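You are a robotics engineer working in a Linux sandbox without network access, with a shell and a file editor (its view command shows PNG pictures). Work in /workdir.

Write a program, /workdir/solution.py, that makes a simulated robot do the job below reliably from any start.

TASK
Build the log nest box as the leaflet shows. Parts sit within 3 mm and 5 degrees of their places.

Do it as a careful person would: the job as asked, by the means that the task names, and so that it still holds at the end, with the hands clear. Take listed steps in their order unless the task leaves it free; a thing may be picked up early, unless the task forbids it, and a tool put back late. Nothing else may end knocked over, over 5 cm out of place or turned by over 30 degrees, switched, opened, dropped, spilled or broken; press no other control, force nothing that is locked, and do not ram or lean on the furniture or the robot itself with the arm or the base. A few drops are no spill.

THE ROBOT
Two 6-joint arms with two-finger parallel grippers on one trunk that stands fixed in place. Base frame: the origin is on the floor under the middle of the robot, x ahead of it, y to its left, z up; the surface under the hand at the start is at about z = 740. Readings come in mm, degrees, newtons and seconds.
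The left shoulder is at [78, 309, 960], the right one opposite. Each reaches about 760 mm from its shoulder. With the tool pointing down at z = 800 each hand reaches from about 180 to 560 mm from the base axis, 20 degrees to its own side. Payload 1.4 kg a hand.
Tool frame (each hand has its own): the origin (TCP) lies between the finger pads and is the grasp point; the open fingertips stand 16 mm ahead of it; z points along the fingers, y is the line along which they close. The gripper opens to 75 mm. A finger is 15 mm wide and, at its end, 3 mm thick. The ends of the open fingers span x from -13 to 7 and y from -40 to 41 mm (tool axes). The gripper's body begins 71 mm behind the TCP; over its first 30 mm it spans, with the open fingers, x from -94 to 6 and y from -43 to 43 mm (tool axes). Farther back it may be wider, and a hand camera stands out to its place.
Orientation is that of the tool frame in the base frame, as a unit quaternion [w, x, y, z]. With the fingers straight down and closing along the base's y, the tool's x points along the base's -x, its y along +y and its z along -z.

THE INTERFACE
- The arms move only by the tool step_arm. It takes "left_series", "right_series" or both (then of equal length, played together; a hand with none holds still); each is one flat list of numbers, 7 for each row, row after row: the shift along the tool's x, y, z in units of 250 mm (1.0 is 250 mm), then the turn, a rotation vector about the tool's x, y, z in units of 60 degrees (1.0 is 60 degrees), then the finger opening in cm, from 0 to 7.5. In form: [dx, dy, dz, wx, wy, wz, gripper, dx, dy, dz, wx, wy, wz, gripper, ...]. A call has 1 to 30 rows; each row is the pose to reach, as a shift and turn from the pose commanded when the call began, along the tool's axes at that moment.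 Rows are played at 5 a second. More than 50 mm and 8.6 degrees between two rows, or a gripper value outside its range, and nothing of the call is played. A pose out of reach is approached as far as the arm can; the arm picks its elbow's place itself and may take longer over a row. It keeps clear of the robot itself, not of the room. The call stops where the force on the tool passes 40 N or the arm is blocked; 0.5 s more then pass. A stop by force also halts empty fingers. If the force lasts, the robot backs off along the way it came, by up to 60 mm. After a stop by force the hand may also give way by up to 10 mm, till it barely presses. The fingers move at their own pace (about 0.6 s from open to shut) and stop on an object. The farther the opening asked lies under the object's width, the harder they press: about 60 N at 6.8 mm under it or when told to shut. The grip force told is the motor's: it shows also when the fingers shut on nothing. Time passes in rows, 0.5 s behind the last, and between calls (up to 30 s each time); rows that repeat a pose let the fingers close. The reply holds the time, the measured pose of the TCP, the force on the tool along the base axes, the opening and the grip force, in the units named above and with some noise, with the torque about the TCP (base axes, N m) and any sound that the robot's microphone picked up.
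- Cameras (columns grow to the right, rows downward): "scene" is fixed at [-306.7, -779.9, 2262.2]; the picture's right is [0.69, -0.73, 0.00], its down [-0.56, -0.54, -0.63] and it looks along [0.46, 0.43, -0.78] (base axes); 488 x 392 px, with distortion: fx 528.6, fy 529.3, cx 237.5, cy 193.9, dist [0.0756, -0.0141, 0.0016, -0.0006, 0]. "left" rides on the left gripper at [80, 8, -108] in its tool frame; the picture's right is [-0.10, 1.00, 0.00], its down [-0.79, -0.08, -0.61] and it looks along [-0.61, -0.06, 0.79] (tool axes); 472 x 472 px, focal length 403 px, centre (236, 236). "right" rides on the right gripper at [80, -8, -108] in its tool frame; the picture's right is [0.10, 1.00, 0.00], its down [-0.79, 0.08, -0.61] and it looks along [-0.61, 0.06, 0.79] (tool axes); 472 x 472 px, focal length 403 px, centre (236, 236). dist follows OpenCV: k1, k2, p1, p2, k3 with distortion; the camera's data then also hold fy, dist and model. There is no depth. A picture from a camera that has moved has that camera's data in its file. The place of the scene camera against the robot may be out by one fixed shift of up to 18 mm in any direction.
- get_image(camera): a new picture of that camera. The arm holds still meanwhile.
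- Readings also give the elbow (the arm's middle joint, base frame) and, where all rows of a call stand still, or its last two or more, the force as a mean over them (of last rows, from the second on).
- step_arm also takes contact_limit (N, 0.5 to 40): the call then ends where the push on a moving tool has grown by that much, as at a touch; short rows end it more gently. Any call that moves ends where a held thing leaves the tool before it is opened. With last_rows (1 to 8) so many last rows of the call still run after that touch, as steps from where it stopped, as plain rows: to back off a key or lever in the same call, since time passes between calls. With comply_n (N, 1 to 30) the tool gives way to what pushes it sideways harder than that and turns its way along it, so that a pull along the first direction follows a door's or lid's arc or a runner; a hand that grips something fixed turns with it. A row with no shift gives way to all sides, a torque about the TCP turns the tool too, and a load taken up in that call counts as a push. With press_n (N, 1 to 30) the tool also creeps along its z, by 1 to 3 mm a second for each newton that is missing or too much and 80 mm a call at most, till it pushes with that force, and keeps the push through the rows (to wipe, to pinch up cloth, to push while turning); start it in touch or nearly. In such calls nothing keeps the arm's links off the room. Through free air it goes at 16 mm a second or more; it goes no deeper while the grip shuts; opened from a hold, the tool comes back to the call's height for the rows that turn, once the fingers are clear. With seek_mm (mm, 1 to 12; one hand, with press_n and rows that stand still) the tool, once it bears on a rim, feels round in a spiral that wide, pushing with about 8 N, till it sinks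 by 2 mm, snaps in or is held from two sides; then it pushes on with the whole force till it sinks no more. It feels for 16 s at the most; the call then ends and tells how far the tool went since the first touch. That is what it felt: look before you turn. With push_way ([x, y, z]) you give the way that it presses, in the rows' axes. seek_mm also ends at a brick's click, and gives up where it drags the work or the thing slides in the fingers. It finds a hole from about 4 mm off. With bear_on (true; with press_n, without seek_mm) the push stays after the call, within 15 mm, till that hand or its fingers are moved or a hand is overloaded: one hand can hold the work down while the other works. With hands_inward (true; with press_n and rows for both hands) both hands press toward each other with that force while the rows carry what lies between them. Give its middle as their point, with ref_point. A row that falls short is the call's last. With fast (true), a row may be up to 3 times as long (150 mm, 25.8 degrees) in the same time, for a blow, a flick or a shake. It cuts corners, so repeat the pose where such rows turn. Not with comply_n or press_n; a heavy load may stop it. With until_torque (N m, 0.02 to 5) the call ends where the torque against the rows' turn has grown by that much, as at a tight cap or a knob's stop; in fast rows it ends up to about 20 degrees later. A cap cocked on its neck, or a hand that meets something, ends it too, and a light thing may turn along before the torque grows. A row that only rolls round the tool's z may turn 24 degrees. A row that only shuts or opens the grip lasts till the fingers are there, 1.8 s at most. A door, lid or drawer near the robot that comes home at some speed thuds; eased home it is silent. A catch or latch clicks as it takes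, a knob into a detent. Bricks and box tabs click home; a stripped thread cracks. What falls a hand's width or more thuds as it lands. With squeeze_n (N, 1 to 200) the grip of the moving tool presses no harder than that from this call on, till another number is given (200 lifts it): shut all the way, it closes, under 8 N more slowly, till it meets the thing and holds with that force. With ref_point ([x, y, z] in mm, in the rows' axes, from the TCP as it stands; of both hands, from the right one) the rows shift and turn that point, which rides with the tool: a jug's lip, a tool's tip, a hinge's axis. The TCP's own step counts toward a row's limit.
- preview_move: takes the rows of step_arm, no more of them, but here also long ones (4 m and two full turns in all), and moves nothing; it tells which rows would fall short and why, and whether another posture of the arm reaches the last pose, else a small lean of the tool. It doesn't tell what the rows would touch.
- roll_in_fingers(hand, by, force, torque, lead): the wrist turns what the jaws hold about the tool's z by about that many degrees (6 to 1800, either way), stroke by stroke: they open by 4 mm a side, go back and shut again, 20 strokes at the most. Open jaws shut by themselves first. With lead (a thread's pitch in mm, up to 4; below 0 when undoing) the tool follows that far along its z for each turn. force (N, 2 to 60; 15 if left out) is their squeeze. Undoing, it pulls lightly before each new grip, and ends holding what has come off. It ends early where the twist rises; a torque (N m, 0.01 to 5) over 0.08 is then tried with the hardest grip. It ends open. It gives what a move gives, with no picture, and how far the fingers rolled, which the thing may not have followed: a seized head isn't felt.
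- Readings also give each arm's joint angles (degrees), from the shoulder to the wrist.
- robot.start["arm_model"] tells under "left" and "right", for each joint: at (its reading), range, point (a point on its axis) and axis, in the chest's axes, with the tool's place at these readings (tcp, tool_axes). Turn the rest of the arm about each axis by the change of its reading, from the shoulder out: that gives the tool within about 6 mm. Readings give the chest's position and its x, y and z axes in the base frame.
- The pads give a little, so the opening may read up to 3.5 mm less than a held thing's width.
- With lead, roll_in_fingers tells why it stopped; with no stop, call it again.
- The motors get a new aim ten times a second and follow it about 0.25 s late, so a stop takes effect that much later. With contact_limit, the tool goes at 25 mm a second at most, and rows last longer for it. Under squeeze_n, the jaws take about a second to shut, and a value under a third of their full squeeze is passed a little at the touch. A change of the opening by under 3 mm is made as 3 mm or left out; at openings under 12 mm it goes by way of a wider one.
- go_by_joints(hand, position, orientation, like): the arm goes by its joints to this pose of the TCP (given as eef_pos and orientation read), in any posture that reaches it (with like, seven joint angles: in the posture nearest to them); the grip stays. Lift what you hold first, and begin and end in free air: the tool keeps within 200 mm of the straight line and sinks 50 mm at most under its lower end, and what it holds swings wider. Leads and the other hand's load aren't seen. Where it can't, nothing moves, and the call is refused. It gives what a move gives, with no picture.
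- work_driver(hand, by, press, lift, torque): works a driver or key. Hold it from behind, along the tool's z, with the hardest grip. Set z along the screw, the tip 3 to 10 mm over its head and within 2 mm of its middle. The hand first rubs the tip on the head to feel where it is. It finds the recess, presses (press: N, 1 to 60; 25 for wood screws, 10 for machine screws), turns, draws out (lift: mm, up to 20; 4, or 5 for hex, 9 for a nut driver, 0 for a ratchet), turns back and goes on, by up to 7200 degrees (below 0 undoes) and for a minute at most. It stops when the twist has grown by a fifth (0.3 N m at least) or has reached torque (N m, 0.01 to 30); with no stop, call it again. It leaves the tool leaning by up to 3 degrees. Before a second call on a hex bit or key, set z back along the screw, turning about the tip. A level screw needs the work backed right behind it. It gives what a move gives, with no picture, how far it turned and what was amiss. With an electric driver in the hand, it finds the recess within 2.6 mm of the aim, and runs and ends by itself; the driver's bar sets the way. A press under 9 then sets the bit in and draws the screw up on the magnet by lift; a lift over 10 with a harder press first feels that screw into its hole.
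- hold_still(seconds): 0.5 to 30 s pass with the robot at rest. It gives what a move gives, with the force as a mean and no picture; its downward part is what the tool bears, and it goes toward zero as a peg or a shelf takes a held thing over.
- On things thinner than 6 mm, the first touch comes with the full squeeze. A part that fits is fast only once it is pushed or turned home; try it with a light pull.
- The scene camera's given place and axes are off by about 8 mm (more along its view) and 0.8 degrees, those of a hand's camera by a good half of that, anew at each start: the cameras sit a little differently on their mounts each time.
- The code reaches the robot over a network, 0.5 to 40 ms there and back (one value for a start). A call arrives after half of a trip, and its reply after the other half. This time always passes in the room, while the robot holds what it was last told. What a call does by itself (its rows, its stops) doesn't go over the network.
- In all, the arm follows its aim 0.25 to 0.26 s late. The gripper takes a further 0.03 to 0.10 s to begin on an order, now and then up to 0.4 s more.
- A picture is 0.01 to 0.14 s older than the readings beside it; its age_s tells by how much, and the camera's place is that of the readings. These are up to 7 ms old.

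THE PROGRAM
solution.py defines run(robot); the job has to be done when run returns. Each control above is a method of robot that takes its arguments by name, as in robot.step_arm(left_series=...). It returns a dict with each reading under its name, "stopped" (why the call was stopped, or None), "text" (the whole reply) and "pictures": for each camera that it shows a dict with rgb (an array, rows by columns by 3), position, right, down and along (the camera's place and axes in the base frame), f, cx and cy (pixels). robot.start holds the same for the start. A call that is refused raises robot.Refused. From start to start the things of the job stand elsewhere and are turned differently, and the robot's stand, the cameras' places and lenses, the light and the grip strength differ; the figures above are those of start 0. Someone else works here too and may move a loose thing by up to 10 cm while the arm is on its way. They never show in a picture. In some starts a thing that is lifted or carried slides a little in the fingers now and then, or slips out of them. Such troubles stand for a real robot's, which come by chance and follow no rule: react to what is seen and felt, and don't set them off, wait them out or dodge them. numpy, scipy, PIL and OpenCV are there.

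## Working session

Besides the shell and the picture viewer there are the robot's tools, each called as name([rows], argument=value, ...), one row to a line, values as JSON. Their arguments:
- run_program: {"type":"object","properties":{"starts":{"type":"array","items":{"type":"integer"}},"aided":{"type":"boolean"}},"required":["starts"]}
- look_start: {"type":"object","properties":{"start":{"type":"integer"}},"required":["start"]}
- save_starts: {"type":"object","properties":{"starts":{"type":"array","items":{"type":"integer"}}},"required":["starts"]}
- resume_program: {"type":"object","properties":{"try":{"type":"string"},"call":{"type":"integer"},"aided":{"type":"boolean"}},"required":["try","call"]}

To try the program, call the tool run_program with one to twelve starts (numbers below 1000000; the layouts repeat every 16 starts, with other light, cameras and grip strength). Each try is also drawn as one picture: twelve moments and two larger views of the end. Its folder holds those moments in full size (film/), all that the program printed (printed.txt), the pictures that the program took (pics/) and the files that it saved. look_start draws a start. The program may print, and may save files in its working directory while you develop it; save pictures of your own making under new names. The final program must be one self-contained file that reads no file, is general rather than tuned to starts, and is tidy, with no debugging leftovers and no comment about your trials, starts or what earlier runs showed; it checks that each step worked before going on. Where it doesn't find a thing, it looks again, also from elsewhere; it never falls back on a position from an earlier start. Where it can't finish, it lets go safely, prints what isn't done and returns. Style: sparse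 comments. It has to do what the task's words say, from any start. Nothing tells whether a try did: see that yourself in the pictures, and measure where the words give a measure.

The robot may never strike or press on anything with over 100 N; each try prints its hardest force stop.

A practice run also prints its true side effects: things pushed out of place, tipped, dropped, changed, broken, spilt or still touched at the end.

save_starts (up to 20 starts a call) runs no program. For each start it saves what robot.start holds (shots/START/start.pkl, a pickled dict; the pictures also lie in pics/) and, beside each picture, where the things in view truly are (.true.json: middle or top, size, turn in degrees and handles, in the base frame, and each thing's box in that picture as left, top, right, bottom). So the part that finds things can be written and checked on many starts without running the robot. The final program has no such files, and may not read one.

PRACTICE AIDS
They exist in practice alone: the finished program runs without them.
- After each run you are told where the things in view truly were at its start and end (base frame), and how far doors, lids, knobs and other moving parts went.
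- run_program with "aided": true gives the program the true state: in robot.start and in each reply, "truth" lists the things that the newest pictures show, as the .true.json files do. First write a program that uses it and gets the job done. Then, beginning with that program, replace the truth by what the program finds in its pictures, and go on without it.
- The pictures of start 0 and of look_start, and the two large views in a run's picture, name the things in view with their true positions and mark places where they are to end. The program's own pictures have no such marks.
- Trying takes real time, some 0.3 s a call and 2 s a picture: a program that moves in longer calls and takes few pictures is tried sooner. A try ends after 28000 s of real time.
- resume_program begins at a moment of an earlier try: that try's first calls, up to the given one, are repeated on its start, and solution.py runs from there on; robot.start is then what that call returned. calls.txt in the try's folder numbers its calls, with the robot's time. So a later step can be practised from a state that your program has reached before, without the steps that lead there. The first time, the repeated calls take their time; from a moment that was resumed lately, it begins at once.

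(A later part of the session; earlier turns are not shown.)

run_program(starts=[400,401,402,405,406,408,409,410,411,412,414,415])

```text
start 400: the program ran to its end; ended at 776 s after 481 calls; force stops 0; side effects: none; picture: runs/027_start400/film.png
truly, at the start (base frame, mm): nest box floor middle [591.0, 58.0, 755.0], turned 94.0 degrees; long log middle [373.0, 283.0, 754.0], turned -78.0 degrees; long log middle [428.0, 264.0, 754.0], turned -90.0 degrees; short log middle [576.0, -117.0, 754.0], turned -5.0 degrees; short log middle [443.0, -163.0, 754.0], turned -1.0 degrees; long log middle [488.0, 268.0, 754.0], turned -92.0 degrees; long log middle [530.0, 275.0, 754.0], turned -91.0 degrees; short log middle [501.0, -232.0, 754.0], turned -24.0 degrees; short log middle [467.0, -460.0, 754.0], turned 163.0 degrees; long log middle [583.0, 306.0, 754.0], turned -91.0 degrees; long log middle [754.0, 235.0, 754.0], turned 102.0 degrees; short log middle [459.0, -311.0, 754.0], turned 4.0 degrees; short log middle [454.0, -387.0, 754.0], turned 13.0 degrees; long log middle [661.0, 353.0, 754.0], turned -96.0 degrees; long log middle [360.0, 27.0, 754.0], turned -85.0 degrees; holed gable middle [453.0, 433.0, 772.0], turned 28.0 degrees
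truly, at the end (base frame, mm): nest box floor middle [451.0, 22.0, 755.0], turned 91.0 degrees; long log middle [449.0, 74.0, 798.0], turned 1.0 degrees; long log middle [451.0, -30.0, 770.0], turned -179.0 degrees; short log middle [388.0, 21.0, 784.0], turned 91.0 degrees; short log middle [512.0, 23.0, 784.0], turned 91.0 degrees; long log middle [450.0, 74.0, 770.0], turned -179.0 degrees; long log middle [450.0, -30.0, 798.0], turned -179.0 degrees; short log middle [512.0, 23.0, 812.0], turned 91.0 degrees; short log middle [388.0, 21.0, 839.0], turned -89.0 degrees; long log middle [450.0, -30.0, 825.0], turned 1.0 degrees; long log middle [449.0, 74.0, 853.0], turned -179.0 degrees; short log middle [388.0, 21.0, 812.0], turned 90.0 degrees; short log middle [512.0, 23.0, 839.0], turned 91.0 degrees; long log middle [451.0, -30.0, 853.0], turned -179.0 degrees; long log middle [449.0, 74.0, 825.0], turned 1.0 degrees; holed gable middle [388.0, 21.0, 885.0], turned -89.0 degrees
The nest box is built.

start 401: the program ran to its end; ended at 778 s after 462 calls; force stops 0; side effects: none; picture: runs/027_start401/film.png
truly, at the start (base frame, mm): nest box floor middle [555.0, -40.0, 755.0], turned -88.0 degrees; long log middle [314.0, 244.0, 754.0], turned -109.0 degrees; long log middle [385.0, 201.0, 754.0], turned -96.0 degrees; short log middle [361.0, -130.0, 754.0], turned 3.0 degrees; short log middle [473.0, -192.0, 754.0], turned -20.0 degrees; long log middle [438.0, 220.0, 754.0], turned -91.0 degrees; long log middle [490.0, 205.0, 754.0], turned -87.0 degrees; short log middle [411.0, -269.0, 754.0], turned -1.0 degrees; short log middle [446.0, -348.0, 754.0], turned -9.0 degrees; long log middle [539.0, 204.0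, 754.0], turned -88.0 degrees; long log middle [596.0, 252.0, 754.0], turned -96.0 degrees; short log middle [324.0, -424.0, 754.0], turned -103.0 degrees; short log middle [575.0, -513.0, 754.0], turned 168.0 degrees; long log middle [653.0, 187.0, 754.0], turned 93.0 degrees; long log middle [305.0, 47.0, 754.0], turned -96.0 degrees; holed gable middle [351.0, 443.0, 772.0], turned -127.0 degrees
truly, at the end (base frame, mm): nest box floor middle [411.0, -29.0, 755.0], turned -91.0 degrees; long log middle [409.0, -81.0, 798.0], turned 179.0 degrees; long log middle [412.0, 23.0, 770.0], turned 178.0 degrees; short log middle [348.0, -27.0, 784.0], turned 89.0 degrees; long log middle [409.0, -80.0, 853.0], turned -1.0 degrees; long log middle [409.0, -81.0, 770.0], turned 178.0 degrees; short log middle [347.0, -27.0, 812.0], turned 89.0 degrees; long log middle [411.0, 23.0, 798.0], turned 179.0 degrees; long log middle [409.0, -80.0, 825.0], turned -1.0 degrees; short log middle [348.0, -27.0, 839.0], turned -91.0 degrees; long log middle [411.0, 24.0, 853.0], turned 179.0 degrees; long log middle [411.0, 24.0, 825.0], turned -1.0 degrees; holed gable middle [348.0, -27.0, 885.0], turned 89.0 degrees; green roof middle [409.0, -29.0, 909.0], turned 89.0 degrees
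The nest box is built.

start 402: the program ran to its end; ended at 815 s after 498 calls; force stops 0; side effects: none; picture: runs/027_start402/film.png
truly, at the start (base frame, mm): nest box floor middle [523.0, -124.0, 755.0], turned 168.0 degrees; long log middle [510.0, 271.0, 754.0], turned 171.0 degrees; long log middle [316.0, 169.0, 754.0], turned -73.0 degrees; short log middle [384.0, -182.0, 754.0], turned 98.0 degrees; short log middle [345.0, -297.0, 754.0], turned 7.0 degrees; long log middle [390.0, 222.0, 754.0], turned -86.0 degrees; long log middle [437.0, 93.0, 754.0], turned -93.0 degrees; short log middle [363.0, -355.0, 754.0], turned -172.0 degrees; short log middle [358.0, -433.0, 754.0], turned 0.0 degrees; long log middle [662.0, 123.0, 754.0], turned 100.0 degrees; long log middle [511.0, 144.0, 754.0], turned 100.0 degrees; short log middle [467.0, -586.0, 754.0], turned -91.0 degrees; short log middle [358.0, -528.0, 754.0], turned -22.0 degrees; long log middle [595.0, 140.0, 754.0], turned -92.0 degrees; long log middle [275.0, -66.0, 754.0], turned -71.0 degrees; holed gable middle [399.0, 404.0, 772.0], turned -23.0 degrees
truly, at the end (base frame, mm): nest box floor middle [374.0, 5.0, 755.0], turned -179.0 degrees; long log middle [425.0, 6.0, 798.0], turned 90.0 degrees; long log middle [321.0, 5.0, 798.0], turned -90.0 degrees; short log middle [374.0, -57.0, 784.0], turned 1.0 degrees; short log middle [373.0, 67.0, 784.0], turned 1.0 degrees; long log middle [322.0, 4.0, 770.0], turned -90.0 degrees; long log middle [425.0, 6.0, 825.0], turned -89.0 degrees; short log middle [374.0, -56.0, 812.0], turned -179.0 degrees; short log middle [372.0, 68.0, 812.0], turned 1.0 degrees; long log middle [321.0, 4.0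, 853.0], turned 90.0 degrees; long log middle [426.0, 5.0, 770.0], turned 90.0 degrees; short log middle [373.0, 67.0, 839.0], turned 1.0 degrees; short log middle [374.0, -57.0, 839.0], turned 1.0 degrees; long log middle [425.0, 5.0, 853.0], turned -90.0 degrees; long log middle [321.0, 5.0, 825.0], turned -89.0 degrees; holed gable middle [373.0, 66.0, 885.0], turned 0.0 degrees
The nest box is built.

start 405: the program ran to its end; ended at 727 s after 434 calls; force stops 0; side effects: none; picture: runs/027_start405/film.png
truly, at the start (base frame, mm): nest box floor middle [480.0, 0.0, 755.0], turned -90.0 degrees; long log middle [290.0, 190.0, 754.0], turned -64.0 degrees; long log middle [383.0, 520.0, 754.0], turned -35.0 degrees; short log middle [449.0, -118.0, 754.0], turned 7.0 degrees; short log middle [336.0, -230.0, 754.0], turned 17.0 degrees; long log middle [381.0, 210.0, 754.0], turned -92.0 degrees; long log middle [422.0, 229.0, 754.0], turned -93.0 degrees; short log middle [526.0, -464.0, 754.0], turned 171.0 degrees; short log middle [365.0, -306.0, 754.0], turned 167.0 degrees; long log middle [462.0, 213.0, 754.0], turned 89.0 degrees; long log middle [535.0, 219.0, 754.0], turned -80.0 degrees; short log middle [338.0, -360.0, 754.0], turned 1.0 degrees; short log middle [328.0, -523.0, 754.0], turned 102.0 degrees; long log middle [615.0, 151.0, 754.0], turned -97.0 degrees; long log middle [271.0, -88.0, 754.0], turned -104.0 degrees; holed gable middle [350.0, 384.0, 772.0], turned -24.0 degrees
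truly, at the end (base frame, mm): nest box floor middle [427.0, -1.0, 755.0], turned -90.0 degrees; long log middle [425.0, -52.0, 825.0], turned 0.0 degrees; long log middle [426.0, 52.0, 853.0], turned 0.0 degrees; short log middle [488.0, -1.0, 784.0], turned 90.0 degrees; short log middle [364.0, -1.0, 784.0], turned 90.0 degrees; short log middle [488.0, 0.0, 839.0], turned -90.0 degrees; long log middle [425.0, -53.0, 798.0], turned 0.0 degrees; long log middle [426.0, -52.0, 853.0], turned 0.0 degrees; short log middle [487.0, -1.0, 812.0], turned 90.0 degrees; short log middle [364.0, 0.0, 839.0], turned -90.0 degrees; long log middle [426.0, -53.0, 770.0], turned 180.0 degrees; holed gable middle [364.0, 0.0, 886.0], turned -90.0 degrees; plain gable middle [488.0, 0.0, 886.0], turned 90.0 degrees; red ridge beam middle [426.0, 1.0, 908.0], turned -180.0 degrees; green roof middle [546.0, -290.0, 783.0], turned -1.0 degrees
Stopped: a part could not be set down.
Not done: roof.

start 406: the program ran to its end; ended at 717 s after 428 calls; force stops 0; side effects: none; picture: runs/027_start406/film.png
truly, at the start (base frame, mm): nest box floor middle [471.0, -122.0, 755.0], turned -79.0 degrees; long log middle [218.0, 166.0, 754.0], turned -92.0 degrees; long log middle [266.0, 173.0, 754.0], turned -96.0 degrees; short log middle [292.0, -254.0, 754.0], turned 4.0 degrees; short log middle [341.0, -343.0, 754.0], turned -19.0 degrees; long log middle [321.0, 118.0, 754.0], turned -86.0 degrees; long log middle [370.0, 172.0, 754.0], turned -95.0 degrees; short log middle [279.0, -640.0, 754.0], turned 31.0 degrees; short log middle [312.0, -408.0, 754.0], turned -1.0 degrees; long log middle [451.0, 91.0, 754.0], turned -100.0 degrees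; long log middle [522.0, 189.0, 754.0], turned -101.0 degrees; short log middle [259.0, -460.0, 754.0], turned -174.0 degrees; short log middle [269.0, -511.0, 754.0], turned -6.0 degrees; long log middle [584.0, 126.0, 754.0], turned -88.0 degrees; long log middle [230.0, -116.0, 754.0], turned -78.0 degrees; holed gable middle [269.0, 358.0, 772.0], turned -28.0 degrees
truly, at the end (base frame, mm): nest box floor middle [403.0, -45.0, 755.0], turned -90.0 degrees; long log middle [402.0, 7.0, 853.0], turned 0.0 degrees; long log middle [402.0, 6.0, 770.0], turned 0.0 degrees; short log middle [341.0, -46.0, 784.0], turned 90.0 degrees; short log middle [465.0, -45.0, 784.0], turned 90.0 degrees; long log middle [402.0, 6.0, 825.0], turned 0.0 degrees; long log middle [403.0, -98.0, 770.0], turned 0.0 degrees; short log middle [465.0, -45.0, 839.0], turned -90.0 degrees; short log middle [465.0, -45.0, 812.0], turned 90.0 degrees; long log middle [403.0, -97.0, 853.0], turned 0.0 degrees; long log middle [403.0, -97.0, 798.0], turned -180.0 degrees; short log middle [341.0, -46.0, 812.0], turned -89.0 degrees; short log middle [341.0, -45.0, 839.0], turned 90.0 degrees; long log middle [403.0, 7.0, 798.0], turned 0.0 degrees; long log middle [403.0, -98.0, 825.0], turned 0.0 degrees; holed gable middle [341.0, -45.0, 885.0], turned -89.0 degrees
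The nest box is built.

start 408: the program ran to its end; ended at 914 s after 555 calls; force stops 0; side effects: none; picture: runs/027_start408/film.png
truly, at the start (base frame, mm): nest box floor middle [534.0, -110.0, 755.0], turned -95.0 degrees; long log middle [305.0, 127.0, 754.0], turned -85.0 degrees; long log middle [380.0, 125.0, 754.0], turned -91.0 degrees; short log middle [450.0, -235.0, 754.0], turned 6.0 degrees; short log middle [381.0, -296.0, 754.0], turned -1.0 degrees; long log middle [427.0, 132.0, 754.0], turned -93.0 degrees; long log middle [677.0, 219.0, 754.0], turned 86.0 degrees; short log middle [384.0, -353.0, 754.0], turned -1.0 degrees; short log middle [406.0, -401.0, 754.0], turned -8.0 degrees; long log middle [523.0, 306.0, 754.0], turned -78.0 degrees; long log middle [542.0, 90.0, 754.0], turned -106.0 degrees; short log middle [386.0, -495.0, 754.0], turned 1.0 degrees; short log middle [284.0, -440.0, 754.0], turned -89.0 degrees; long log middle [609.0, 159.0, 754.0], turned -94.0 degrees; long log middle [381.0, 14.0, 754.0], turned -1.0 degrees; holed gable middle [341.0, 303.0, 772.0], turned 61.0 degrees
truly, at the end (base frame, mm): nest box floor middle [458.0, -65.0, 755.0], turned -91.0 degrees; long log middle [457.0, -117.0, 770.0], turned 179.0 degrees; long log middle [457.0, -117.0, 825.0], turned -1.0 degrees; short log middle [519.0, -65.0, 784.0], turned 89.0 degrees; short log middle [395.0, -65.0, 784.0], turned 89.0 degrees; long log middle [458.0, -13.0, 770.0], turned -1.0 degrees; long log middle [458.0, -117.0, 853.0], turned 179.0 degrees; short log middle [519.0, -66.0, 812.0], turned 89.0 degrees; short log middle [395.0, -65.0, 812.0], turned 89.0 degrees; long log middle [458.0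, -13.0, 825.0], turned 179.0 degrees; long log middle [458.0, -13.0, 798.0], turned 180.0 degrees; short log middle [396.0, -64.0, 839.0], turned 89.0 degrees; short log middle [520.0, -66.0, 839.0], turned 89.0 degrees; long log middle [459.0, -13.0, 853.0], turned 179.0 degrees; long log middle [456.0, -117.0, 798.0], turned 0.0 degrees; holed gable middle [396.0, -64.0, 885.0], turned -91.0 degrees
The nest box is built.

start 409: the program ran to its end; ended at 722 s after 439 calls; force stops 0; side effects: none; picture: runs/027_start409/film.png
truly, at the start (base frame, mm): nest box floor middle [451.0, -80.0, 755.0], turned -93.0 degrees; long log middle [283.0, 145.0, 754.0], turned -95.0 degrees; long log middle [424.0, 60.0, 754.0], turned 1.0 degrees; short log middle [198.0, 159.0, 754.0], turned 89.0 degrees; short log middle [289.0, -260.0, 754.0], turned -2.0 degrees; long log middle [328.0, 199.0, 754.0], turned -91.0 degrees; long log middle [384.0, 225.0, 754.0], turned -89.0 degrees; short log middle [284.0, -304.0, 754.0], turned -6.0 degrees; short log middle [315.0, -428.0, 754.0], turned -165.0 degrees; long log middle [430.0, 175.0, 754.0], turned -89.0 degrees; long log middle [611.0, 37.0, 754.0], turned 88.0 degrees; short log middle [379.0, -512.0, 754.0], turned -163.0 degrees; short log middle [286.0, -359.0, 754.0], turned -7.0 degrees; long log middle [557.0, 124.0, 754.0], turned 102.0 degrees; long log middle [233.0, -75.0, 754.0], turned -91.0 degrees; holed gable middle [307.0, 428.0, 772.0], turned -157.0 degrees
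truly, at the end (base frame, mm): nest box floor middle [422.0, -39.0, 755.0], turned -92.0 degrees; long log middle [424.0, 13.0, 798.0], turned -2.0 degrees; long log middle [424.0, 13.0, 853.0], turned -2.0 degrees; short log middle [483.0, -41.0, 839.0], turned 88.0 degrees; short log middle [484.0, -42.0, 784.0], turned 88.0 degrees; long log middle [419.0, -91.0, 825.0], turned -2.0 degrees; long log middle [424.0, 13.0, 825.0], turned -2.0 degrees; short log middle [360.0, -37.0, 812.0], turned 88.0 degrees; short log middle [360.0, -37.0, 784.0], turned -92.0 degrees; long log middle [420.0, -91.0, 798.0], turned -2.0 degrees; long log middle [420.0, -91.0, 853.0], turned 178.0 degrees; short log middle [484.0, -42.0, 812.0], turned -93.0 degrees; short log middle [360.0, -36.0, 839.0], turned 88.0 degrees; long log middle [424.0, 13.0, 770.0], turned 178.0 degrees; long log middle [420.0, -91.0, 770.0], turned 178.0 degrees; holed gable middle [360.0, -35.0, 885.0], turned 88.0 degrees
The nest box is built.

start 410: the program ran to its end; ended at 716 s after 426 calls; force stops 0; side effects: none; picture: runs/027_start410/film.png
truly, at the start (base frame, mm): nest box floor middle [480.0, -50.0, 755.0], turned -90.0 degrees; long log middle [289.0, 194.0, 754.0], turned -90.0 degrees; long log middle [327.0, 170.0, 754.0], turned -92.0 degrees; short log middle [338.0, -169.0, 754.0], turned -85.0 degrees; short log middle [649.0, -19.0, 754.0], turned -79.0 degrees; long log middle [372.0, 142.0, 754.0], turned -95.0 degrees; long log middle [418.0, 165.0, 754.0], turned -89.0 degrees; short log middle [349.0, -305.0, 754.0], turned 0.0 degrees; short log middle [385.0, -352.0, 754.0], turned -2.0 degrees; long log middle [472.0, 143.0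, 754.0], turned -85.0 degrees; long log middle [547.0, 186.0, 754.0], turned -101.0 degrees; short log middle [381.0, -407.0, 754.0], turned -14.0 degrees; short log middle [364.0, -522.0, 754.0], turned 123.0 degrees; long log middle [597.0, 254.0, 754.0], turned -89.0 degrees; long log middle [276.0, -115.0, 754.0], turned -88.0 degrees; holed gable middle [463.0, 367.0, 772.0], turned 103.0 degrees
truly, at the end (base frame, mm): nest box floor middle [420.0, -57.0, 755.0], turned -89.0 degrees; long log middle [418.0, -4.0, 825.0], turned 2.0 degrees; long log middle [420.0, -109.0, 798.0], turned -179.0 degrees; short log middle [481.0, -55.0, 784.0], turned -89.0 degrees; short log middle [357.0, -58.0, 784.0], turned -89.0 degrees; long log middle [421.0, -109.0, 770.0], turned -179.0 degrees; long log middle [418.0, -5.0, 798.0], turned 1.0 degrees; short log middle [481.0, -55.0, 812.0], turned 92.0 degrees; short log middle [357.0, -58.0, 812.0], turned 91.0 degrees; long log middle [419.0, -4.0, 770.0], turned 2.0 degrees; long log middle [421.0, -108.0, 825.0], turned 2.0 degrees; short log middle [482.0, -55.0, 839.0], turned 92.0 degrees; short log middle [358.0, -58.0, 839.0], turned -88.0 degrees; long log middle [418.0, -5.0, 853.0], turned 1.0 degrees; long log middle [421.0, -109.0, 853.0], turned -179.0 degrees; holed gable middle [358.0, -59.0, 885.0], turned -88.0 degrees
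The nest box is built.

start 411: the program ran to its end; ended at 666 s after 400 calls; force stops 0; side effects: none; picture: runs/027_start411/film.png
truly, at the start (base frame, mm): nest box floor middle [543.0, 66.0, 755.0], turned -89.0 degrees; long log middle [359.0, 453.0, 754.0], turned 102.0 degrees; long log middle [339.0, 258.0, 754.0], turned 79.0 degrees; short log middle [396.0, -110.0, 754.0], turned -4.0 degrees; short log middle [391.0, -155.0, 754.0], turned -4.0 degrees; long log middle [434.0, 282.0, 754.0], turned -93.0 degrees; long log middle [490.0, 270.0, 754.0], turned -92.0 degrees; short log middle [388.0, -197.0, 754.0], turned 3.0 degrees; short log middle [377.0, -252.0, 754.0], turned -11.0 degrees; long log middle [579.0, 276.0, 754.0], turned -88.0 degrees; long log middle [694.0, 243.0, 754.0], turned 79.0 degrees; short log middle [524.0, -170.0, 754.0], turned -112.0 degrees; short log middle [413.0, -425.0, 754.0], turned -150.0 degrees; long log middle [627.0, 280.0, 754.0], turned -84.0 degrees; long log middle [316.0, 61.0, 754.0], turned -80.0 degrees; holed gable middle [546.0, 437.0, 772.0], turned -5.0 degrees
truly, at the end (base frame, mm): nest box floor middle [411.0, 46.0, 755.0], turned -89.0 degrees; long log middle [409.0, 98.0, 825.0], turned 1.0 degrees; long log middle [412.0, -6.0, 770.0], turned 1.0 degrees; short log middle [472.0, 47.0, 784.0], turned 91.0 degrees; short log middle [348.0, 44.0, 784.0], turned 91.0 degrees; long log middle [410.0, 98.0, 770.0], turned -179.0 degrees; long log middle [412.0, -7.0, 798.0], turned -179.0 degrees; short log middle [349.0, 44.0, 812.0], turned 91.0 degrees; short log middle [472.0, 47.0, 839.0], turned 91.0 degrees; long log middle [409.0, 97.0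, 798.0], turned -179.0 degrees; long log middle [410.0, 98.0, 853.0], turned -179.0 degrees; short log middle [473.0, 47.0, 812.0], turned -89.0 degrees; short log middle [348.0, 45.0, 839.0], turned -89.0 degrees; long log middle [411.0, -6.0, 853.0], turned 1.0 degrees; long log middle [411.0, -6.0, 825.0], turned -179.0 degrees; holed gable middle [349.0, 45.0, 885.0], turned -89.0 degrees
The nest box is built.

start 412: the program ran to its end; ended at 778 s after 460 calls; force stops 0; side effects: none; picture: runs/027_start412/film.png
truly, at the start (base frame, mm): nest box floor middle [656.0, -115.0, 755.0], turned 96.0 degrees; long log middle [327.0, 242.0, 754.0], turned 86.0 degrees; long log middle [384.0, 153.0, 754.0], turned -88.0 degrees; short log middle [405.0, -206.0, 754.0], turned 1.0 degrees; short log middle [397.0, -257.0, 754.0], turned -5.0 degrees; long log middle [433.0, 183.0, 754.0], turned -84.0 degrees; long log middle [488.0, 141.0, 754.0], turned -94.0 degrees; short log middle [409.0, -304.0, 754.0], turned -1.0 degrees; short log middle [493.0, -436.0, 754.0], turned 78.0 degrees; long log middle [569.0, 341.0, 754.0], turned 144.0 degrees; long log middle [594.0, 172.0, 754.0], turned -140.0 degrees; short log middle [364.0, -376.0, 754.0], turned -22.0 degrees; short log middle [364.0, -504.0, 754.0], turned 136.0 degrees; long log middle [491.0, -85.0, 754.0], turned 111.0 degrees; long log middle [332.0, -53.0, 754.0], turned -86.0 degrees; holed gable middle [409.0, 373.0, 772.0], turned 96.0 degrees
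truly, at the end (base frame, mm): nest box floor middle [409.0, -54.0, 755.0], turned 87.0 degrees; long log middle [412.0, -2.0, 798.0], turned -3.0 degrees; long log middle [407.0, -106.0, 770.0], turned 177.0 degrees; short log middle [471.0, -56.0, 784.0], turned 87.0 degrees; short log middle [347.0, -51.0, 784.0], turned 87.0 degrees; long log middle [412.0, -2.0, 770.0], turned -3.0 degrees; long log middle [407.0, -105.0, 825.0], turned -3.0 degrees; short log middle [471.0, -56.0, 812.0], turned 87.0 degrees; short log middle [471.0, -56.0, 839.0], turned 87.0 degrees; long log middle [412.0, -1.0, 825.0], turned 177.0 degrees; long log middle [407.0, -106.0, 798.0], turned 177.0 degrees; short log middle [348.0, -50.0, 812.0], turned 87.0 degrees; short log middle [347.0, -50.0, 839.0], turned -93.0 degrees; long log middle [412.0, -2.0, 853.0], turned 177.0 degrees; long log middle [407.0, -105.0, 853.0], turned -3.0 degrees; holed gable middle [347.0, -51.0, 885.0], turned -93.0 degrees
The nest box is built.

start 414: the program ran to its end; ended at 741 s after 449 calls; force stops 0; side effects: none; picture: runs/027_start414/film.png
truly, at the start (base frame, mm): nest box floor middle [430.0, 100.0, 755.0], turned -90.0 degrees; long log middle [301.0, 441.0, 754.0], turned -180.0 degrees; long log middle [242.0, 326.0, 754.0], turned -104.0 degrees; short log middle [403.0, -16.0, 754.0], turned -3.0 degrees; short log middle [277.0, -107.0, 754.0], turned -11.0 degrees; long log middle [299.0, 308.0, 754.0], turned -92.0 degrees; long log middle [375.0, 328.0, 754.0], turned -90.0 degrees; short log middle [316.0, -165.0, 754.0], turned 8.0 degrees; short log middle [275.0, -211.0, 754.0], turned -180.0 degrees; long log middle [433.0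, 291.0, 754.0], turned 82.0 degrees; long log middle [373.0, 519.0, 754.0], turned 6.0 degrees; short log middle [332.0, -313.0, 754.0], turned 29.0 degrees; short log middle [306.0, -58.0, 754.0], turned 179.0 degrees; long log middle [527.0, 321.0, 754.0], turned -122.0 degrees; long log middle [209.0, 78.0, 754.0], turned -93.0 degrees; holed gable middle [221.0, 543.0, 772.0], turned 62.0 degrees
truly, at the end (base frame, mm): nest box floor middle [388.0, 63.0, 755.0], turned -90.0 degrees; long log middle [387.0, 11.0, 853.0], turned 180.0 degrees; long log middle [388.0, 12.0, 825.0], turned -180.0 degrees; short log middle [326.0, 63.0, 812.0], turned 90.0 degrees; short log middle [326.0, 63.0, 784.0], turned 90.0 degrees; long log middle [387.0, 115.0, 770.0], turned -180.0 degrees; long log middle [388.0, 11.0, 798.0], turned -179.0 degrees; short log middle [325.0, 64.0, 839.0], turned -90.0 degrees; long log middle [388.0, 11.0, 770.0], turned 0.0 degrees; long log middle [387.0, 116.0, 825.0], turned 0.0 degrees; long log middle [388.0, 115.0, 798.0], turned -179.0 degrees; green roof middle [386.0, 63.0, 909.0], turned -90.0 degrees
The nest box is built.

start 415: the program ran to its end; ended at 1171 s after 693 calls; force stops 0; side effects: none; picture: runs/027_start415/film.png
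truly, at the start (base frame, mm): nest box floor middle [567.0, 91.0, 755.0], turned -84.0 degrees; long log middle [358.0, 354.0, 754.0], turned -96.0 degrees; long log middle [417.0, 294.0, 754.0], turned -81.0 degrees; short log middle [417.0, -55.0, 754.0], turned -6.0 degrees; short log middle [437.0, -116.0, 754.0], turned -8.0 degrees; long log middle [479.0, 328.0, 754.0], turned -85.0 degrees; long log middle [531.0, 299.0, 754.0], turned -97.0 degrees; short log middle [452.0, -211.0, 754.0], turned 4.0 degrees; short log middle [440.0, -405.0, 754.0], turned -148.0 degrees; long log middle [619.0, 333.0, 754.0], turned -78.0 degrees; long log middle [729.0, 118.0, 754.0], turned 87.0 degrees; short log middle [453.0, -260.0, 754.0], turned 6.0 degrees; short log middle [473.0, -319.0, 754.0], turned 9.0 degrees; long log middle [725.0, 328.0, 754.0], turned -85.0 degrees; long log middle [364.0, 67.0, 754.0], turned -84.0 degrees; holed gable middle [439.0, 500.0, 772.0], turned 162.0 degrees
truly, at the end (base frame, mm): nest box floor middle [447.0, 49.0, 755.0], turned -89.0 degrees; long log middle [448.0, -3.0, 825.0], turned -179.0 degrees; long log middle [445.0, 101.0, 770.0], turned -179.0 degrees; short log middle [509.0, 50.0, 839.0], turned 91.0 degrees; short log middle [508.0, 50.0, 784.0], turned -89.0 degrees; long log middle [445.0, 101.0, 798.0], turned -179.0 degrees; long log middle [448.0, -3.0, 798.0], turned -179.0 degrees; short log middle [385.0, 48.0, 839.0], turned 91.0 degrees; short log middle [384.0, 48.0, 812.0], turned -89.0 degrees; long log middle [445.0, 101.0, 825.0], turned 1.0 degrees; long log middle [446.0, 101.0, 853.0], turned 1.0 degrees; short log middle [384.0, 48.0, 784.0], turned 91.0 degrees; short log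 middle [508.0, 50.0, 812.0], turned 92.0 degrees; long log middle [448.0, -3.0, 853.0], turned 1.0 degrees; long log middle [448.0, -3.0, 770.0], turned -179.0 degrees; holed gable middle [384.0, 47.0, 885.0], turned 91.0 degrees
The nest box is built.
```

View /workdir/runs/027_start405/film.png

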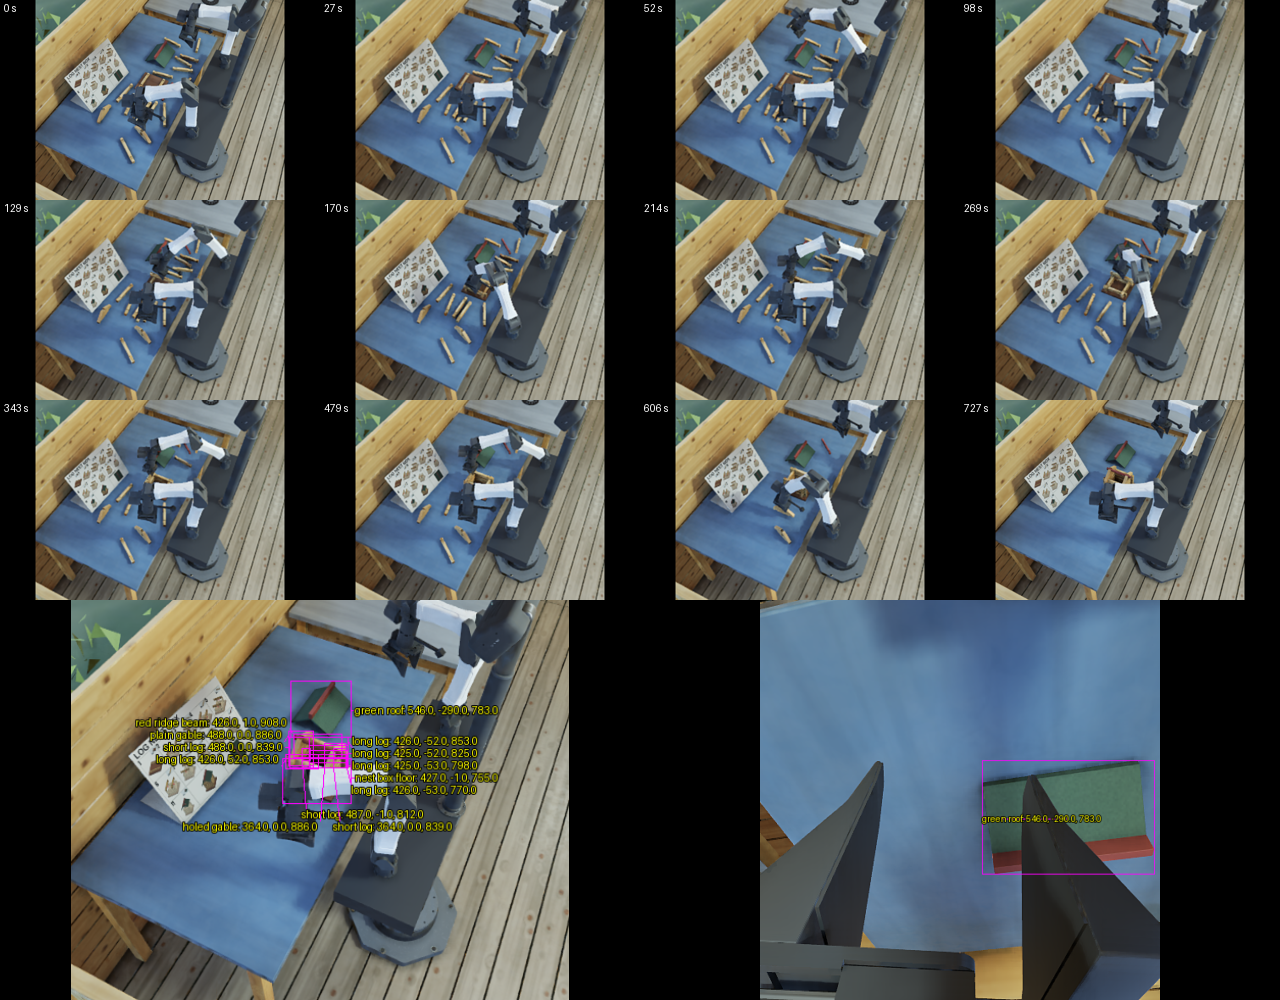

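```bash
cd /workdir && tail -30 runs/027_start405/calls.txt | cut -c1-260; ls runs/027_start405 runs/027_start405/pics | tail -30; cat runs/027_start405/printed.txt
```

```text
405 667.7 s step_arm
406 667.8 s get_image
407 669.6 s step_arm
408 670.5 s step_arm
409 671.9 s step_arm
410 671.9 s get_image
411 678.0 s step_arm
412 678.1 s get_image
413 680.7 s step_arm
414 680.7 s get_image
415 687.6 s step_arm
416 688.5 s step_arm
417 688.5 s get_image
418 689.7 s step_arm
419 691.0 s step_arm
420 691.0 s get_image
421 693.4 s step_arm
422 693.4 s get_image
423 699.5 s step_arm
424 700.2 s go_by_joints
425 702.8 s step_arm
426 702.8 s get_image
427 704.6 s step_arm
428 705.6 s step_arm
429 706.9 s step_arm
430 706.9 s get_image
431 722.7 s step_arm
432 724.0 s step_arm
433 725.1 s step_arm
434 727.5 s step_arm
435_left.json
435_left.png
439_left.json
439_left.png
441_left.json
441_left.png
443_left.json
443_left.png
445_left.json
445_left.png
448_left.json
448_left.png
451_right.json
451_right.png
455_right.json
455_right.png
458_right.json
458_right.png
460_right.json
460_right.png
463_right.json
463_right.png
466_right.json
466_right.png
468_right.json
468_right.png
472_right.json
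472_right.png
476_right.json
476_right.png
Stopped: a part could not be set down.
Not done: roof.
```

```bash
cd /workdir && sed -n 1,420p src/f_task.py
```

```text
# ---------------------------------------------------------------- the job

NOTCHES = {"long": LONG_NOTCH, "short": SHORT_NOTCH, "gable": SHORT_NOTCH, "ridge": LONG_NOTCH, "roof": LONG_NOTCH}
IN_SEAT = np.diag([0.9, 0.9, 0.4, 1.2, 0.25, 0.6]) ** 2
SLIP = np.diag([5, 0.3, 4, 1, 5, 0.7]) ** 2
TUMBLE = np.diag([4, 4, 6, 6, 3, 2.0]) ** 2
OUTWARD_CREEP = 0.6  # pressing down, the soft arms push a log away from the robot
AIM_SHORT = (1.5, 2.5, 0, 3.5, 1)  # so each try at a seat is aimed somewhat nearer
PLUMBING = [(h, -2.2) for h in (1, 1, 0, -1.5)] + [(-3, -1.7), (-3, -0.8)]  # heights, and shares of the walls' lean
ON_SIDE = adjoint(turn("x", 90))
SITE_SURROUND = Shape([(OTHER, box((-125, 125), (-130, 130), (0, 100)))])


class GiveUp(Exception):
    """The job cannot be finished."""


class Builder:
    def __init__(self, robot):
        self.robot, self.world = robot, World()
        self.hands = [Hand(robot, name, self.world) for name in SIDE]
        self.hands[0].other, self.hands[1].other = self.hands[::-1]
        self.planner, self.seats, self.eyes = Planner(self.world, self.hands), [], []
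        self.floor, self.dropped = None, None

    # ---- getting about

    def travel(self, hand, q, grip=None, exact=False):
        if not hand.other.parked and not hand.other.held:
            self.park(hand.other)
        path, pace = self.planner.route(hand, q), 0.8 if hand.held else 1.0
        if exact:
            hand.settle(path, grip, pace)
        else:
            hand.play(path + [q], grip, pace)
        if hand.adrift or np.abs(hand.joints - q).max() > (1.6 if exact else 3):
            note('resync', hand.adrift, hand.joints - q)  #D
            hand.jump(q)
            if exact:
                hand.settle([q])

    def park(self, hand):
        hand.play(self.planner.route(hand, hand.home))
        if hand.adrift or not hand.parked:
            hand.jump(hand.home)

    def recover(self, hand):
        """After a stop the commanded pose is unknown: rise into free air and set it anew."""
        for _ in range(3):
            try:
                hand.play(self.planner.raised(hand, hand.joints, min(hand.pose[2, 3] + 60, 1000)))
                hand.jump(np.clip(hand.joints, JOINT_MIN + 3, JOINT_MAX - 3))
                return
            except (Stopped, self.robot.Refused):
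                continue

    # ---- finding the parts

    def prepare(self):
        for hand in sorted(self.hands, key=lambda h: -h.side * h.reading[1, 3]):
            hand.jump(hand.home)
        for hand in self.hands:
            shots = [(self.robot.start["pictures"][hand.name], self.robot.start[hand.name + "_gripper_width"])]
            self.travel(hand, inverse(hand.side, polar(hand.side, -15, 280, 1000)))
            shots.append((hand.snap(), hand.opening))
            hand.camera.calibrate([(View(picture, hand.camera, opening), opening) for picture, opening in shots])
            hand.look(shots[1][0])
            for bearing, radius, pitch in ((-42, 350, 3), (-15, 395, 8), (10, 300, 0)):
                self.travel(hand, inverse(hand.side, polar(hand.side, bearing, radius, 990, pitch)), 0)
                hand.look()

    def lookouts(self, hand):
        """Many safe poses to look from, as joints and as poses: off the railing, the leaflet, the parts and a busy hand."""
        world = self.world
        bearing, radius, height, *angles = RNG.uniform((-70, 150, 880, -115, -35, -45), (55, 660, 1040, 115, 35, 35), (14000, 6)).T
        bearing *= hand.side
        angles[0] += bearing
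        places = np.c_[radius * np.cos(bearing * RAD), radius * np.sin(bearing * RAD), height] + axis_of(hand.side) * [1, 1, 0]
        tools = poses_of(Rotation.from_euler("ZXY", np.transpose(angles), degrees=True), places) @ DOWN
        q = inverse(hand.side, tools)
        fine = (joint_room(q) > 3) & (places[:, 0] > 190) & (places[:, 1] * hand.side > -110) & clear_of_trunk(hand.side, tools)
        q, tools = q[fine][:1500], (hand.pose @ inv(hand.reading) @ tools[fine])[:1500]
        corners = swept(tools, HAND_CORNERS)
        widest = (corners[..., 1] * hand.side).max(1) * hand.side
        safe = (np.abs(widest) < 530) | (world.inland[world.cell_of(np.c_[np.full(len(widest), 450), widest])] > 10)
        safe &= world.clear_of_leaflet(corners, 30) & (corners[..., 2].min(1) > TABLE + 115)
        for part in world.parts:
            top = apply(part.pose, part.shape.corners)[:, 2].max()
            safe &= ((norm(corners[..., :2] - part.middle[:2]) > 170) | (corners[..., 2] > top + 35)).all(1)
        if hand.other.held:
            inmost = (apply(hand.other.pose, HAND_CORNERS)[:, 1] * hand.side).max()
            safe &= (corners[..., 1] * hand.side).min(1) > inmost + 55
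        return q[safe], tools[safe]

    def look_at(self, targets, cells=(), hands=None):
        """Take the view that shows most of some (part, worth) targets, best from the side, and of points on the table.

        Gives the hand that looked, if any, and the share of each target that was in view.
        """
        best = (0.03, None, None, None, np.zeros(len(targets)))
        for hand in hands or self.hands:
            qs, tools = self.lookouts(hand)
            if not len(qs):
                continue
            eyes, view = tools @ hand.camera.mount, hand.view
            backs, ease = np.linalg.inv(eyes), 1 / (1 + np.abs(qs - hand.joints).max(1) / 200 + 0.3 * hand.parked)
            hidden = {grip: grow(hand.camera.hidden(view, grip), 10) for grip in (0, 75)}
            for eye in self.eyes[-5:]:
                ease *= np.clip(norm(eyes[:, :3, 3] - eye) / 120, 0.4, 1)

            def shown(points, grip):
                points = swept(backs, points)
                uv = view.pixels(points)
                inside = (np.abs(uv - view.middle) < 215).all(-1) & (points[..., 2] > 100) & (points[..., 2] < 450)
                return inside & ~view.lookup(hidden[grip], uv)

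            for grip in hidden:
                score, shares = 0.02 * shown(np.reshape(cells, (-1, 3)), grip).sum(1), np.zeros((len(targets), len(qs)))
                for k, (part, worth) in enumerate(targets):
                    shares[k] = shown(apply(part.pose, part.shape.skin[::9] * [1.15, 1, 1]), grip).mean(1)
                    towards = eyes[:, :3, 3] - part.middle
                    side_on = np.minimum(np.abs(towards @ part.pose[:3, 1]) / norm(towards), 0.5 if part.parent is None else 1)
                    score = score + shares[k] ** 8 * worth * (0.3 + side_on) * np.minimum(330 / norm(towards), 1.3)
                i = (score * ease).argmax()
                if score[i] * ease[i] > best[0]:
                    best = (score[i] * ease[i], hand, qs[i], grip, shares[:, i])
        _, hand, q, grip, shares = best
        if hand:
            self.travel(hand, q, grip)
            hand.look()
            self.eyes.append(hand.view.eye[:3, 3])
        return hand, shares

    def search(self, looks, enough=lambda: False):
        """Look about until all parts are known, or enough of them."""
        world = self.world
        for _ in range(looks):
            if not world.missing() or enough():
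                return
            leads = world.open_leads(3.5)
            unseen = (world.searched < 1) & grow(world.inland > 0, 3) & (world.leaflet < 20) & ~world.footprints(self.planner.obstacles())
            cells = world.cells[::3, ::3][unseen[::3, ::3]]
            note('search', world.missing(), len(leads), 'leads', len(cells), 'cells')  #D
            if not self.inspect(leads, np.c_[cells, np.full(len(cells), TABLE)]):
                world.searched[:], world.leads, world.upset = 0, [], True

    def inspect(self, leads, cells, least=0):
        """Look at some leads and points of the table, and count the look for each lead in view."""
        tried = [p.tries for p in leads]
        hand, shares = self.look_at([(p, (1.5 + p.likely) / (1 + p.tries)) for p in leads], cells)
        for lead, tries, share in zip(leads, tried, shares):
            for p in self.world.leads:
                p.tries = tries + max(share ** 3, least) if norm(p.middle - lead.middle) < 30 else p.tries
        return hand

    def is_holed(self, gable):
        for _ in range(4):
            if gable.hole[1] < 0.6 and gable.hole[0] < 0.1 and gable in self.world.loose():
                self.look_at([(gable, 1)])
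        note('hole', gable.middle, gable.hole)  #D
        return gable.hole[0] > 0.15 * gable.hole[1]

    # ---- taking and setting down

    def approach(self, plan):
        """Bring the open fingers round a part; False if it is no longer there."""
        hand, part = plan.hand, plan.part
        built, back = isinstance(part.parent, Part), BACK_OFF[part.kind]

        def away():
            return shift(z=back) @ part.pose @ plan.tool if built else part.pose @ plan.tool @ shift(z=-back)

        planned = part.pose
        part.shunned.append((hand, plan.tool))
        for _ in range(3):
            q = hand.solve(away())
            if joint_room(q) < -3:
                return False
            self.travel(hand, q, plan.opening, exact=True)
            hand.study(part)
            if part not in self.world.parts or norm(part.pose[:3, 3] - planned[:3, 3]) > 15:
                part.shunned = []
                return False
            miss = to_twist(inv(hand.pose) @ away())
            note('approach', part.kind, 'miss', miss, 'seen', part.seen, 'q %.2f %.2f' % (part.quality, hand.view.quality))  #D
            if hand.view.quality > 0.5 and norm(miss[:3]) < 5 and norm(miss[3:]) < 2.5:
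                break
        if norm(miss[:2]) > 12:
            return False
        others = self.planner.obstacles(part) + [(p.shape, p.pose) for p in self.world.open_leads(3.5)]
        way = swept(between(away(), part.pose @ plan.tool, 18), hand_points(plan.opening))
        if part.parent is None and clearance(way, others) < -self.planner.daring:
            note('! in the way', clearance(way, others))  #D
            self.search(3)
            return False
        hand.glide(part.pose @ plan.tool, 9)
        miss = to_twist(inv(hand.pose) @ part.pose @ plan.tool)
        note('at grasp', miss)  #D
        if norm(miss[:3]) > (6 if plan.tilt else 3) and not hand.adrift:
            if plan.tilt:
                hand.glide(part.pose @ plan.tool)
            else:
                hand.play(hand.dither(hand.solve(part.pose @ plan.tool, hand.joints), 1.7, 5))
            miss = to_twist(inv(hand.pose) @ part.pose @ plan.tool)
            note('at grasp', miss)  #D
        if norm(miss[:3]) > (10 if plan.tilt else 7):
            hand.glide(away())
            return False
        return True

    def pinch(self, plan, force=200):
        hand = plan.hand
        if abs(plan.tilt) > 10:  # bearing down and shutting by steps, the lower finger stays at the part's foot
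            if plan.part.kind not in ("gable", "roof"):
                hand.glide(shift(z=-0.45 * abs(plan.tilt)) @ hand.pose, 6)
            for opening in np.arange(plan.opening - 5, plan.width, -5):
                hand.fingers(opening)
        hand.fingers(0, squeeze_n=force)
        note('pinch width', hand.opening, 'tilt', plan.tilt, 'pitch %.0f' % (np.arcsin(abs(plan.tool[0, 2])) / RAD))  #D
        return abs(hand.opening - plan.width + 0.5) < 2.5 or (plan.tilt != 0 and -6 < hand.opening - plan.width < 12)

    def let_go(self, hand, opening, rise, along_fingers=False):
        hand.fingers(opening)
        hand.held = None
        hand.glide(hand.pose @ shift(z=-rise) if along_fingers else shift(z=rise) @ hand.pose, 14)

    def pick(self, plan):
        hand, part, world = plan.hand, plan.part, self.world
        part.tries += 1
        if not self.approach(plan):
            return False
        built, roll = isinstance(part.parent, Part), part.roll
        if not self.pinch(plan) and not self.proves_rolled(hand, part):
            world.loosen(part, flat_spread(part.local, 6, 4))
            self.let_go(hand, plan.opening, BACK_OFF[part.kind], not built)
            hand.look()
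            return False
        if part.seat:
            part.seat.part, part.seat = None, None
        self.grasped(plan)
        hand.glide(shift(z=HOVER[part.kind]) @ hand.pose if built else shift(z=10) @ hand.pose @ shift(z=-38), 14)
        before = part.local
        hand.study(part)
        note('in hand', to_twist(inv(before) @ part.local), 'seen', part.seen, 'q %.2f' % part.quality, 'w', hand.opening)  #D
        return self.still_holds(hand) and part.roll == roll and abs((inv(before) @ part.local)[0, 3]) < 20

    @staticmethod
    def proves_rolled(hand, part):
        """A log that is as wide in the fingers as it should be high lies on its side."""
        if part.kind in ("long", "short") and not part.roll and abs(hand.opening - GRASPS[part.kind, 90].width + 1) < 1.5:
            note('! rolled', part.kind, part.middle)  #D
            part.roll, part.local = 90, part.local @ shift(*part.shape.centre) @ turn("x", 90) @ shift(*-part.shape.centre)
            return True
        return False

    def grasped(self, plan):
        """Note that a part is in the hand, centred and turned flat between the pads."""
        hand, part = plan.hand, plan.part
        m, width, across = inv(hand.pose) @ part.pose, part.grasps.width, 2 if part.roll == 90 else 1
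        middle = apply(inv(m), np.array([0, 0, 8.0]))
        middle[across] = part.shape.centre[across]
        middle, axis = apply(m, middle), np.cross(m[:3, across], [0, np.sign(m[1, across]), 0])
        angle = np.arcsin(norm(axis)) / RAD
        left = np.clip((hand.opening - width + 0.3) / 0.27, 0, angle) if hand.opening > width + 1 else 0
        square = from_twist(np.r_[0, 0, 0, axis / (norm(axis) + 1e-9) * (angle - left)])
        axes = ON_SIDE if part.roll == 90 else np.eye(6)
        spread = IN_HAND + np.diag([0, 0, 0, plan.tilt / 4, 0, 0]) ** 2
        self.world.put(part, hand, shift(*middle * [1, 0, 1]) @ square @ shift(*-middle) @ m, axes @ spread @ axes.T, axes @ SLIP @ axes.T)
        hand.held, part.shunned, part.handy, self.planner.daring = part, [], False, 0

    def still_holds(self, hand):
        if hand.held and hand.opening < 9:
            note('DROPPED', hand.held.kind, hand.held.middle)  #D
            self.world.lose(hand.held)
            self.dropped, hand.held = (hand.held, hand.held.pose), None
        return hand.held is not None

    def carry(self, hand, goal):
        """Bring the held part to a pose and look; False if it was lost on the way."""
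        q = hand.solve(goal @ inv(hand.held.local))
        if joint_room(q) < -3:
            return False
        self.travel(hand, q, exact=True)
        if self.still_holds(hand):
            self.world.loosen(hand.held, np.diag([0.7, 0.05, 0.7, 0.1, 0.7, 0.1]) ** 2)
            hand.look()
        return self.still_holds(hand)

    def set_down(self, hand, wish=None, keep_out=()):
        """Put the held part on a free place of the table, if possible as wished."""
        part, world = hand.held, self.world
        for _ in range(3):
            place, lean = self.planner.place_for(hand, wish, keep_out)
            if place is None or not self.carry(hand, shift(z=30) @ place @ lean):
                return False
            if self.planner.room_round(part, [place])[0] > 5:
                break
            note('! place taken')  #D
        hand.glide(shift(z=-1.5) @ place @ lean @ inv(part.local), 7)
        at = part.laid(part.pose)
        world.put(part, None, at, flat_spread(at, 3, 2))
        self.let_go(hand, min(part.grasps.width + 18, 75), BACK_OFF[part.kind], True)
        hand.study(part)
        if part in world.parts and part.quality < 0.68:
            world.lose(part)
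        note('set down', part.kind, part in world.parts, part.middle, 'q %.2f' % part.quality, 'wish', wish is not None)  #D
        part.tries = 0
        return part in world.parts

    def relocate(self, part, wish, keep_out):
        """Move a part to a free place on the table, with the hand that can best meet the wish."""
        lifts = part.grasps.lifts
        plans = [p for hand in self.hands for p in itertools.islice(self.planner.takes(hand, part, allowed=lifts), 0, 9, 3)]
        options = []
        for aim in (wish, None) if plans else ():
            places = self.planner.parking(part, [(p.hand, p.carrying) for p in plans], aim, keep_out)
            options = options or [(plan.cost + place[0], k) for k, (plan, place) in enumerate(zip(plans, places)) if place]
        note('relocate', part.kind, part.middle, options and (plans[min(options)[1]].hand.name, plans[min(options)[1]].tilt, round(min(options)[0], 1)))  #D
        if not options:
            return None
        plan = plans[min(options)[1]]
        return self.pick(plan) and self.set_down(plan.hand, wish, keep_out)

    def fetch(self, part, wish, keep_out):
        """Relocate a part, or else draw it nearer. Like these, it gives None if there is no way."""
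        done = self.relocate(part, wish, keep_out)
        if done is None and part.parent is None:
            part.shunned = part.shunned[-2:]
            return self.draw_near(part)
        return done

    def stand_up(self, part, site, keep_out):
        """Roll a fallen part back by a quarter turn: one hand lifts it and passes it to the other."""
        planner = self.planner
        grasps = {hand: planner.giving_grasps(hand, part) for hand in self.hands}
        plans = [next(planner.takes(hand, part, allowed=grasps[hand]), None) for hand in self.hands]
        note('stand up', part.kind, part.roll, part.middle, [g.sum() for g in grasps.values()], [p and round(p.cost, 1) for p in plans])  #D
        if not any(plans):
            return self.fetch(part, Wish(planner, part, grasps, planner.obstacles(part)), keep_out)
        plan = min(filter(None, plans), key=lambda p: p.cost)
        return self.pick(plan) and self.hand_over(plan.hand) and self.set_down(plan.hand.other, self.wish_for(part, site), keep_out)

    def hand_over(self, giver):
        part, taker = giver.held, giver.other
        meetings = (self.planner.meeting(giver, part, inv(part.local), margin) for margin in (9, 7.5, 6))
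        plan, twin = next(filter(None, meetings), (None, None))
        note('hand over', plan and (plan.goal[:3, 3], heading(plan.goal), plan.tool[:3, 3], twin[2, 2]))  #D
        if not plan or not self.carry(giver, plan.goal):
            return False
        if not self.approach(plan):
            return False
        if not self.pinch(plan):
            self.let_go(taker, plan.opening, BACK_OFF[part.kind], True)
            return False
        opening, part.roll, part.local = min(part.grasps.width + 14, 75), part.roll - 90, part.local @ twin
        self.grasped(plan)
        self.let_go(giver, opening, BACK_OFF[part.kind], True)
        taker.look()
        note('handed', part.local[:3, 3], 'q %.2f' % part.quality, 'w', taker.opening)  #D
        return self.still_holds(taker)

    def slide(self, plan):
        """Pinch, hook or press on a part and draw it over the table to the plan's goal."""
        hand, part, world, hooked = plan.hand, plan.part, self.world, plan.opening == 0
        if not self.approach(plan):
            return False
        if hooked or self.pinch(plan, 14 if plan.tilt else 200):
            hold = inv(part.pose) @ shift(z=-plan.sink if hooked else 1.5) @ hand.pose
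            if hooked:
                hand.glide(part.pose @ hold, 5)
            path = [hand.solve(m @ hold) for m in between(part.pose, plan.goal, 14 if part.kind in ("floor", "roof") else 8)]
            hand.play(hand.leading(list(itertools.takewhile(lambda q: joint_room(q) > -3, path))))
            at = part.laid(hand.pose @ inv(hold))
            world.put(part, None, at, flat_spread(at, 7 + 5 * hooked, 5 + 2 * hooked))
            part.shunned = []
            if hooked and len(ROLLS[part.kind]) > 1:  # it may have rolled over
                world.lose(part)
        self.let_go(hand, plan.opening, BACK_OFF[part.kind], not hooked)
        hand.look()
        note('slid', part.kind, part in self.world.parts, part.middle, heading(part.pose), 'goal', plan.goal[:2, 3], heading(plan.goal), plan.tilt)  #D
        return True

    def slide_plan(self, part, goal):
        plans, grasps, bodies = [], part.grasps, self.planner.obstacles(part)
        pull, across = (goal - part.pose)[:3, 3], np.cross([0, 0, 1], part.pose[:3, 0])
        hooks = (grasps.opening == 0) & (grasps.sink != PRESS_SINK)
        fitting = ~hooks | (np.sign((part.pose @ grasps.tool)[:, :3, 2] @ across) * (pull @ across) < -0.9 * norm(pull))
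        for hand in self.hands:
            for plan in self.planner.takes(hand, part, allowed=fitting & self.planner.reaches(hand, goal @ grasps.tool, 5)):
                way = [m @ plan.tool for m in between(part.pose, goal, 30)]
                if min(joint_room(hand.solve(m)) for m in way) > 2 and clearance(swept(way, hand_points(plan.opening)), bodies) > 6:
                    plan.goal = goal
                    plans.append(plan)
                    break
        return min(plans, key=lambda p: p.cost, default=None)

    def draw_near(self, part):
        """Slide a part that is too far off to be lifted toward the nearer arm."""
        inward = min(((axis_of(side) - part.middle) * [1, 1, 0] for side in SIDE.values()), key=norm)
        distances = (90, 45, 140, 190) if part.roll and RNG.random() < 0.4 else (190, 140, 90, 45)
        for distance, swerve in itertools.product(distances, (0, 20, -20, 45, -45)):
            goal = shift(*apply(turn("z", swerve), inward) * distance / norm(inward)) @ part.pose
            if (norm(inward) - distance > (370 if part.kind in ("roof", "gable") else 430) and not self.in_the_way(part, goal, 12, 40) and
                    self.world.inland[self.world.cell_of(apply(goal, part.shape.corners))].min() > 25):
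                plan = self.slide_plan(part, goal)
                if plan:
                    return self.slide(plan)

    # ---- the building site

    def seats_for(self, site):
        """The entrance faces the robot."""
        return make_seats(1 if site[:2, 1] @ [-1, 0.1] > 0 else -1)

    def strain(self, site):
        """How awkward the hardest seats are to reach with the floor at a pose."""
        total = 0
        for seat in self.seats_for(site)[-8:]:
            grasps, hand = GRASPS[seat.kind, 0], self.hands[seat.kind in ("short", "roof")]
            tools = site @ seat.local @ grasps.tool[grasps.level]
```

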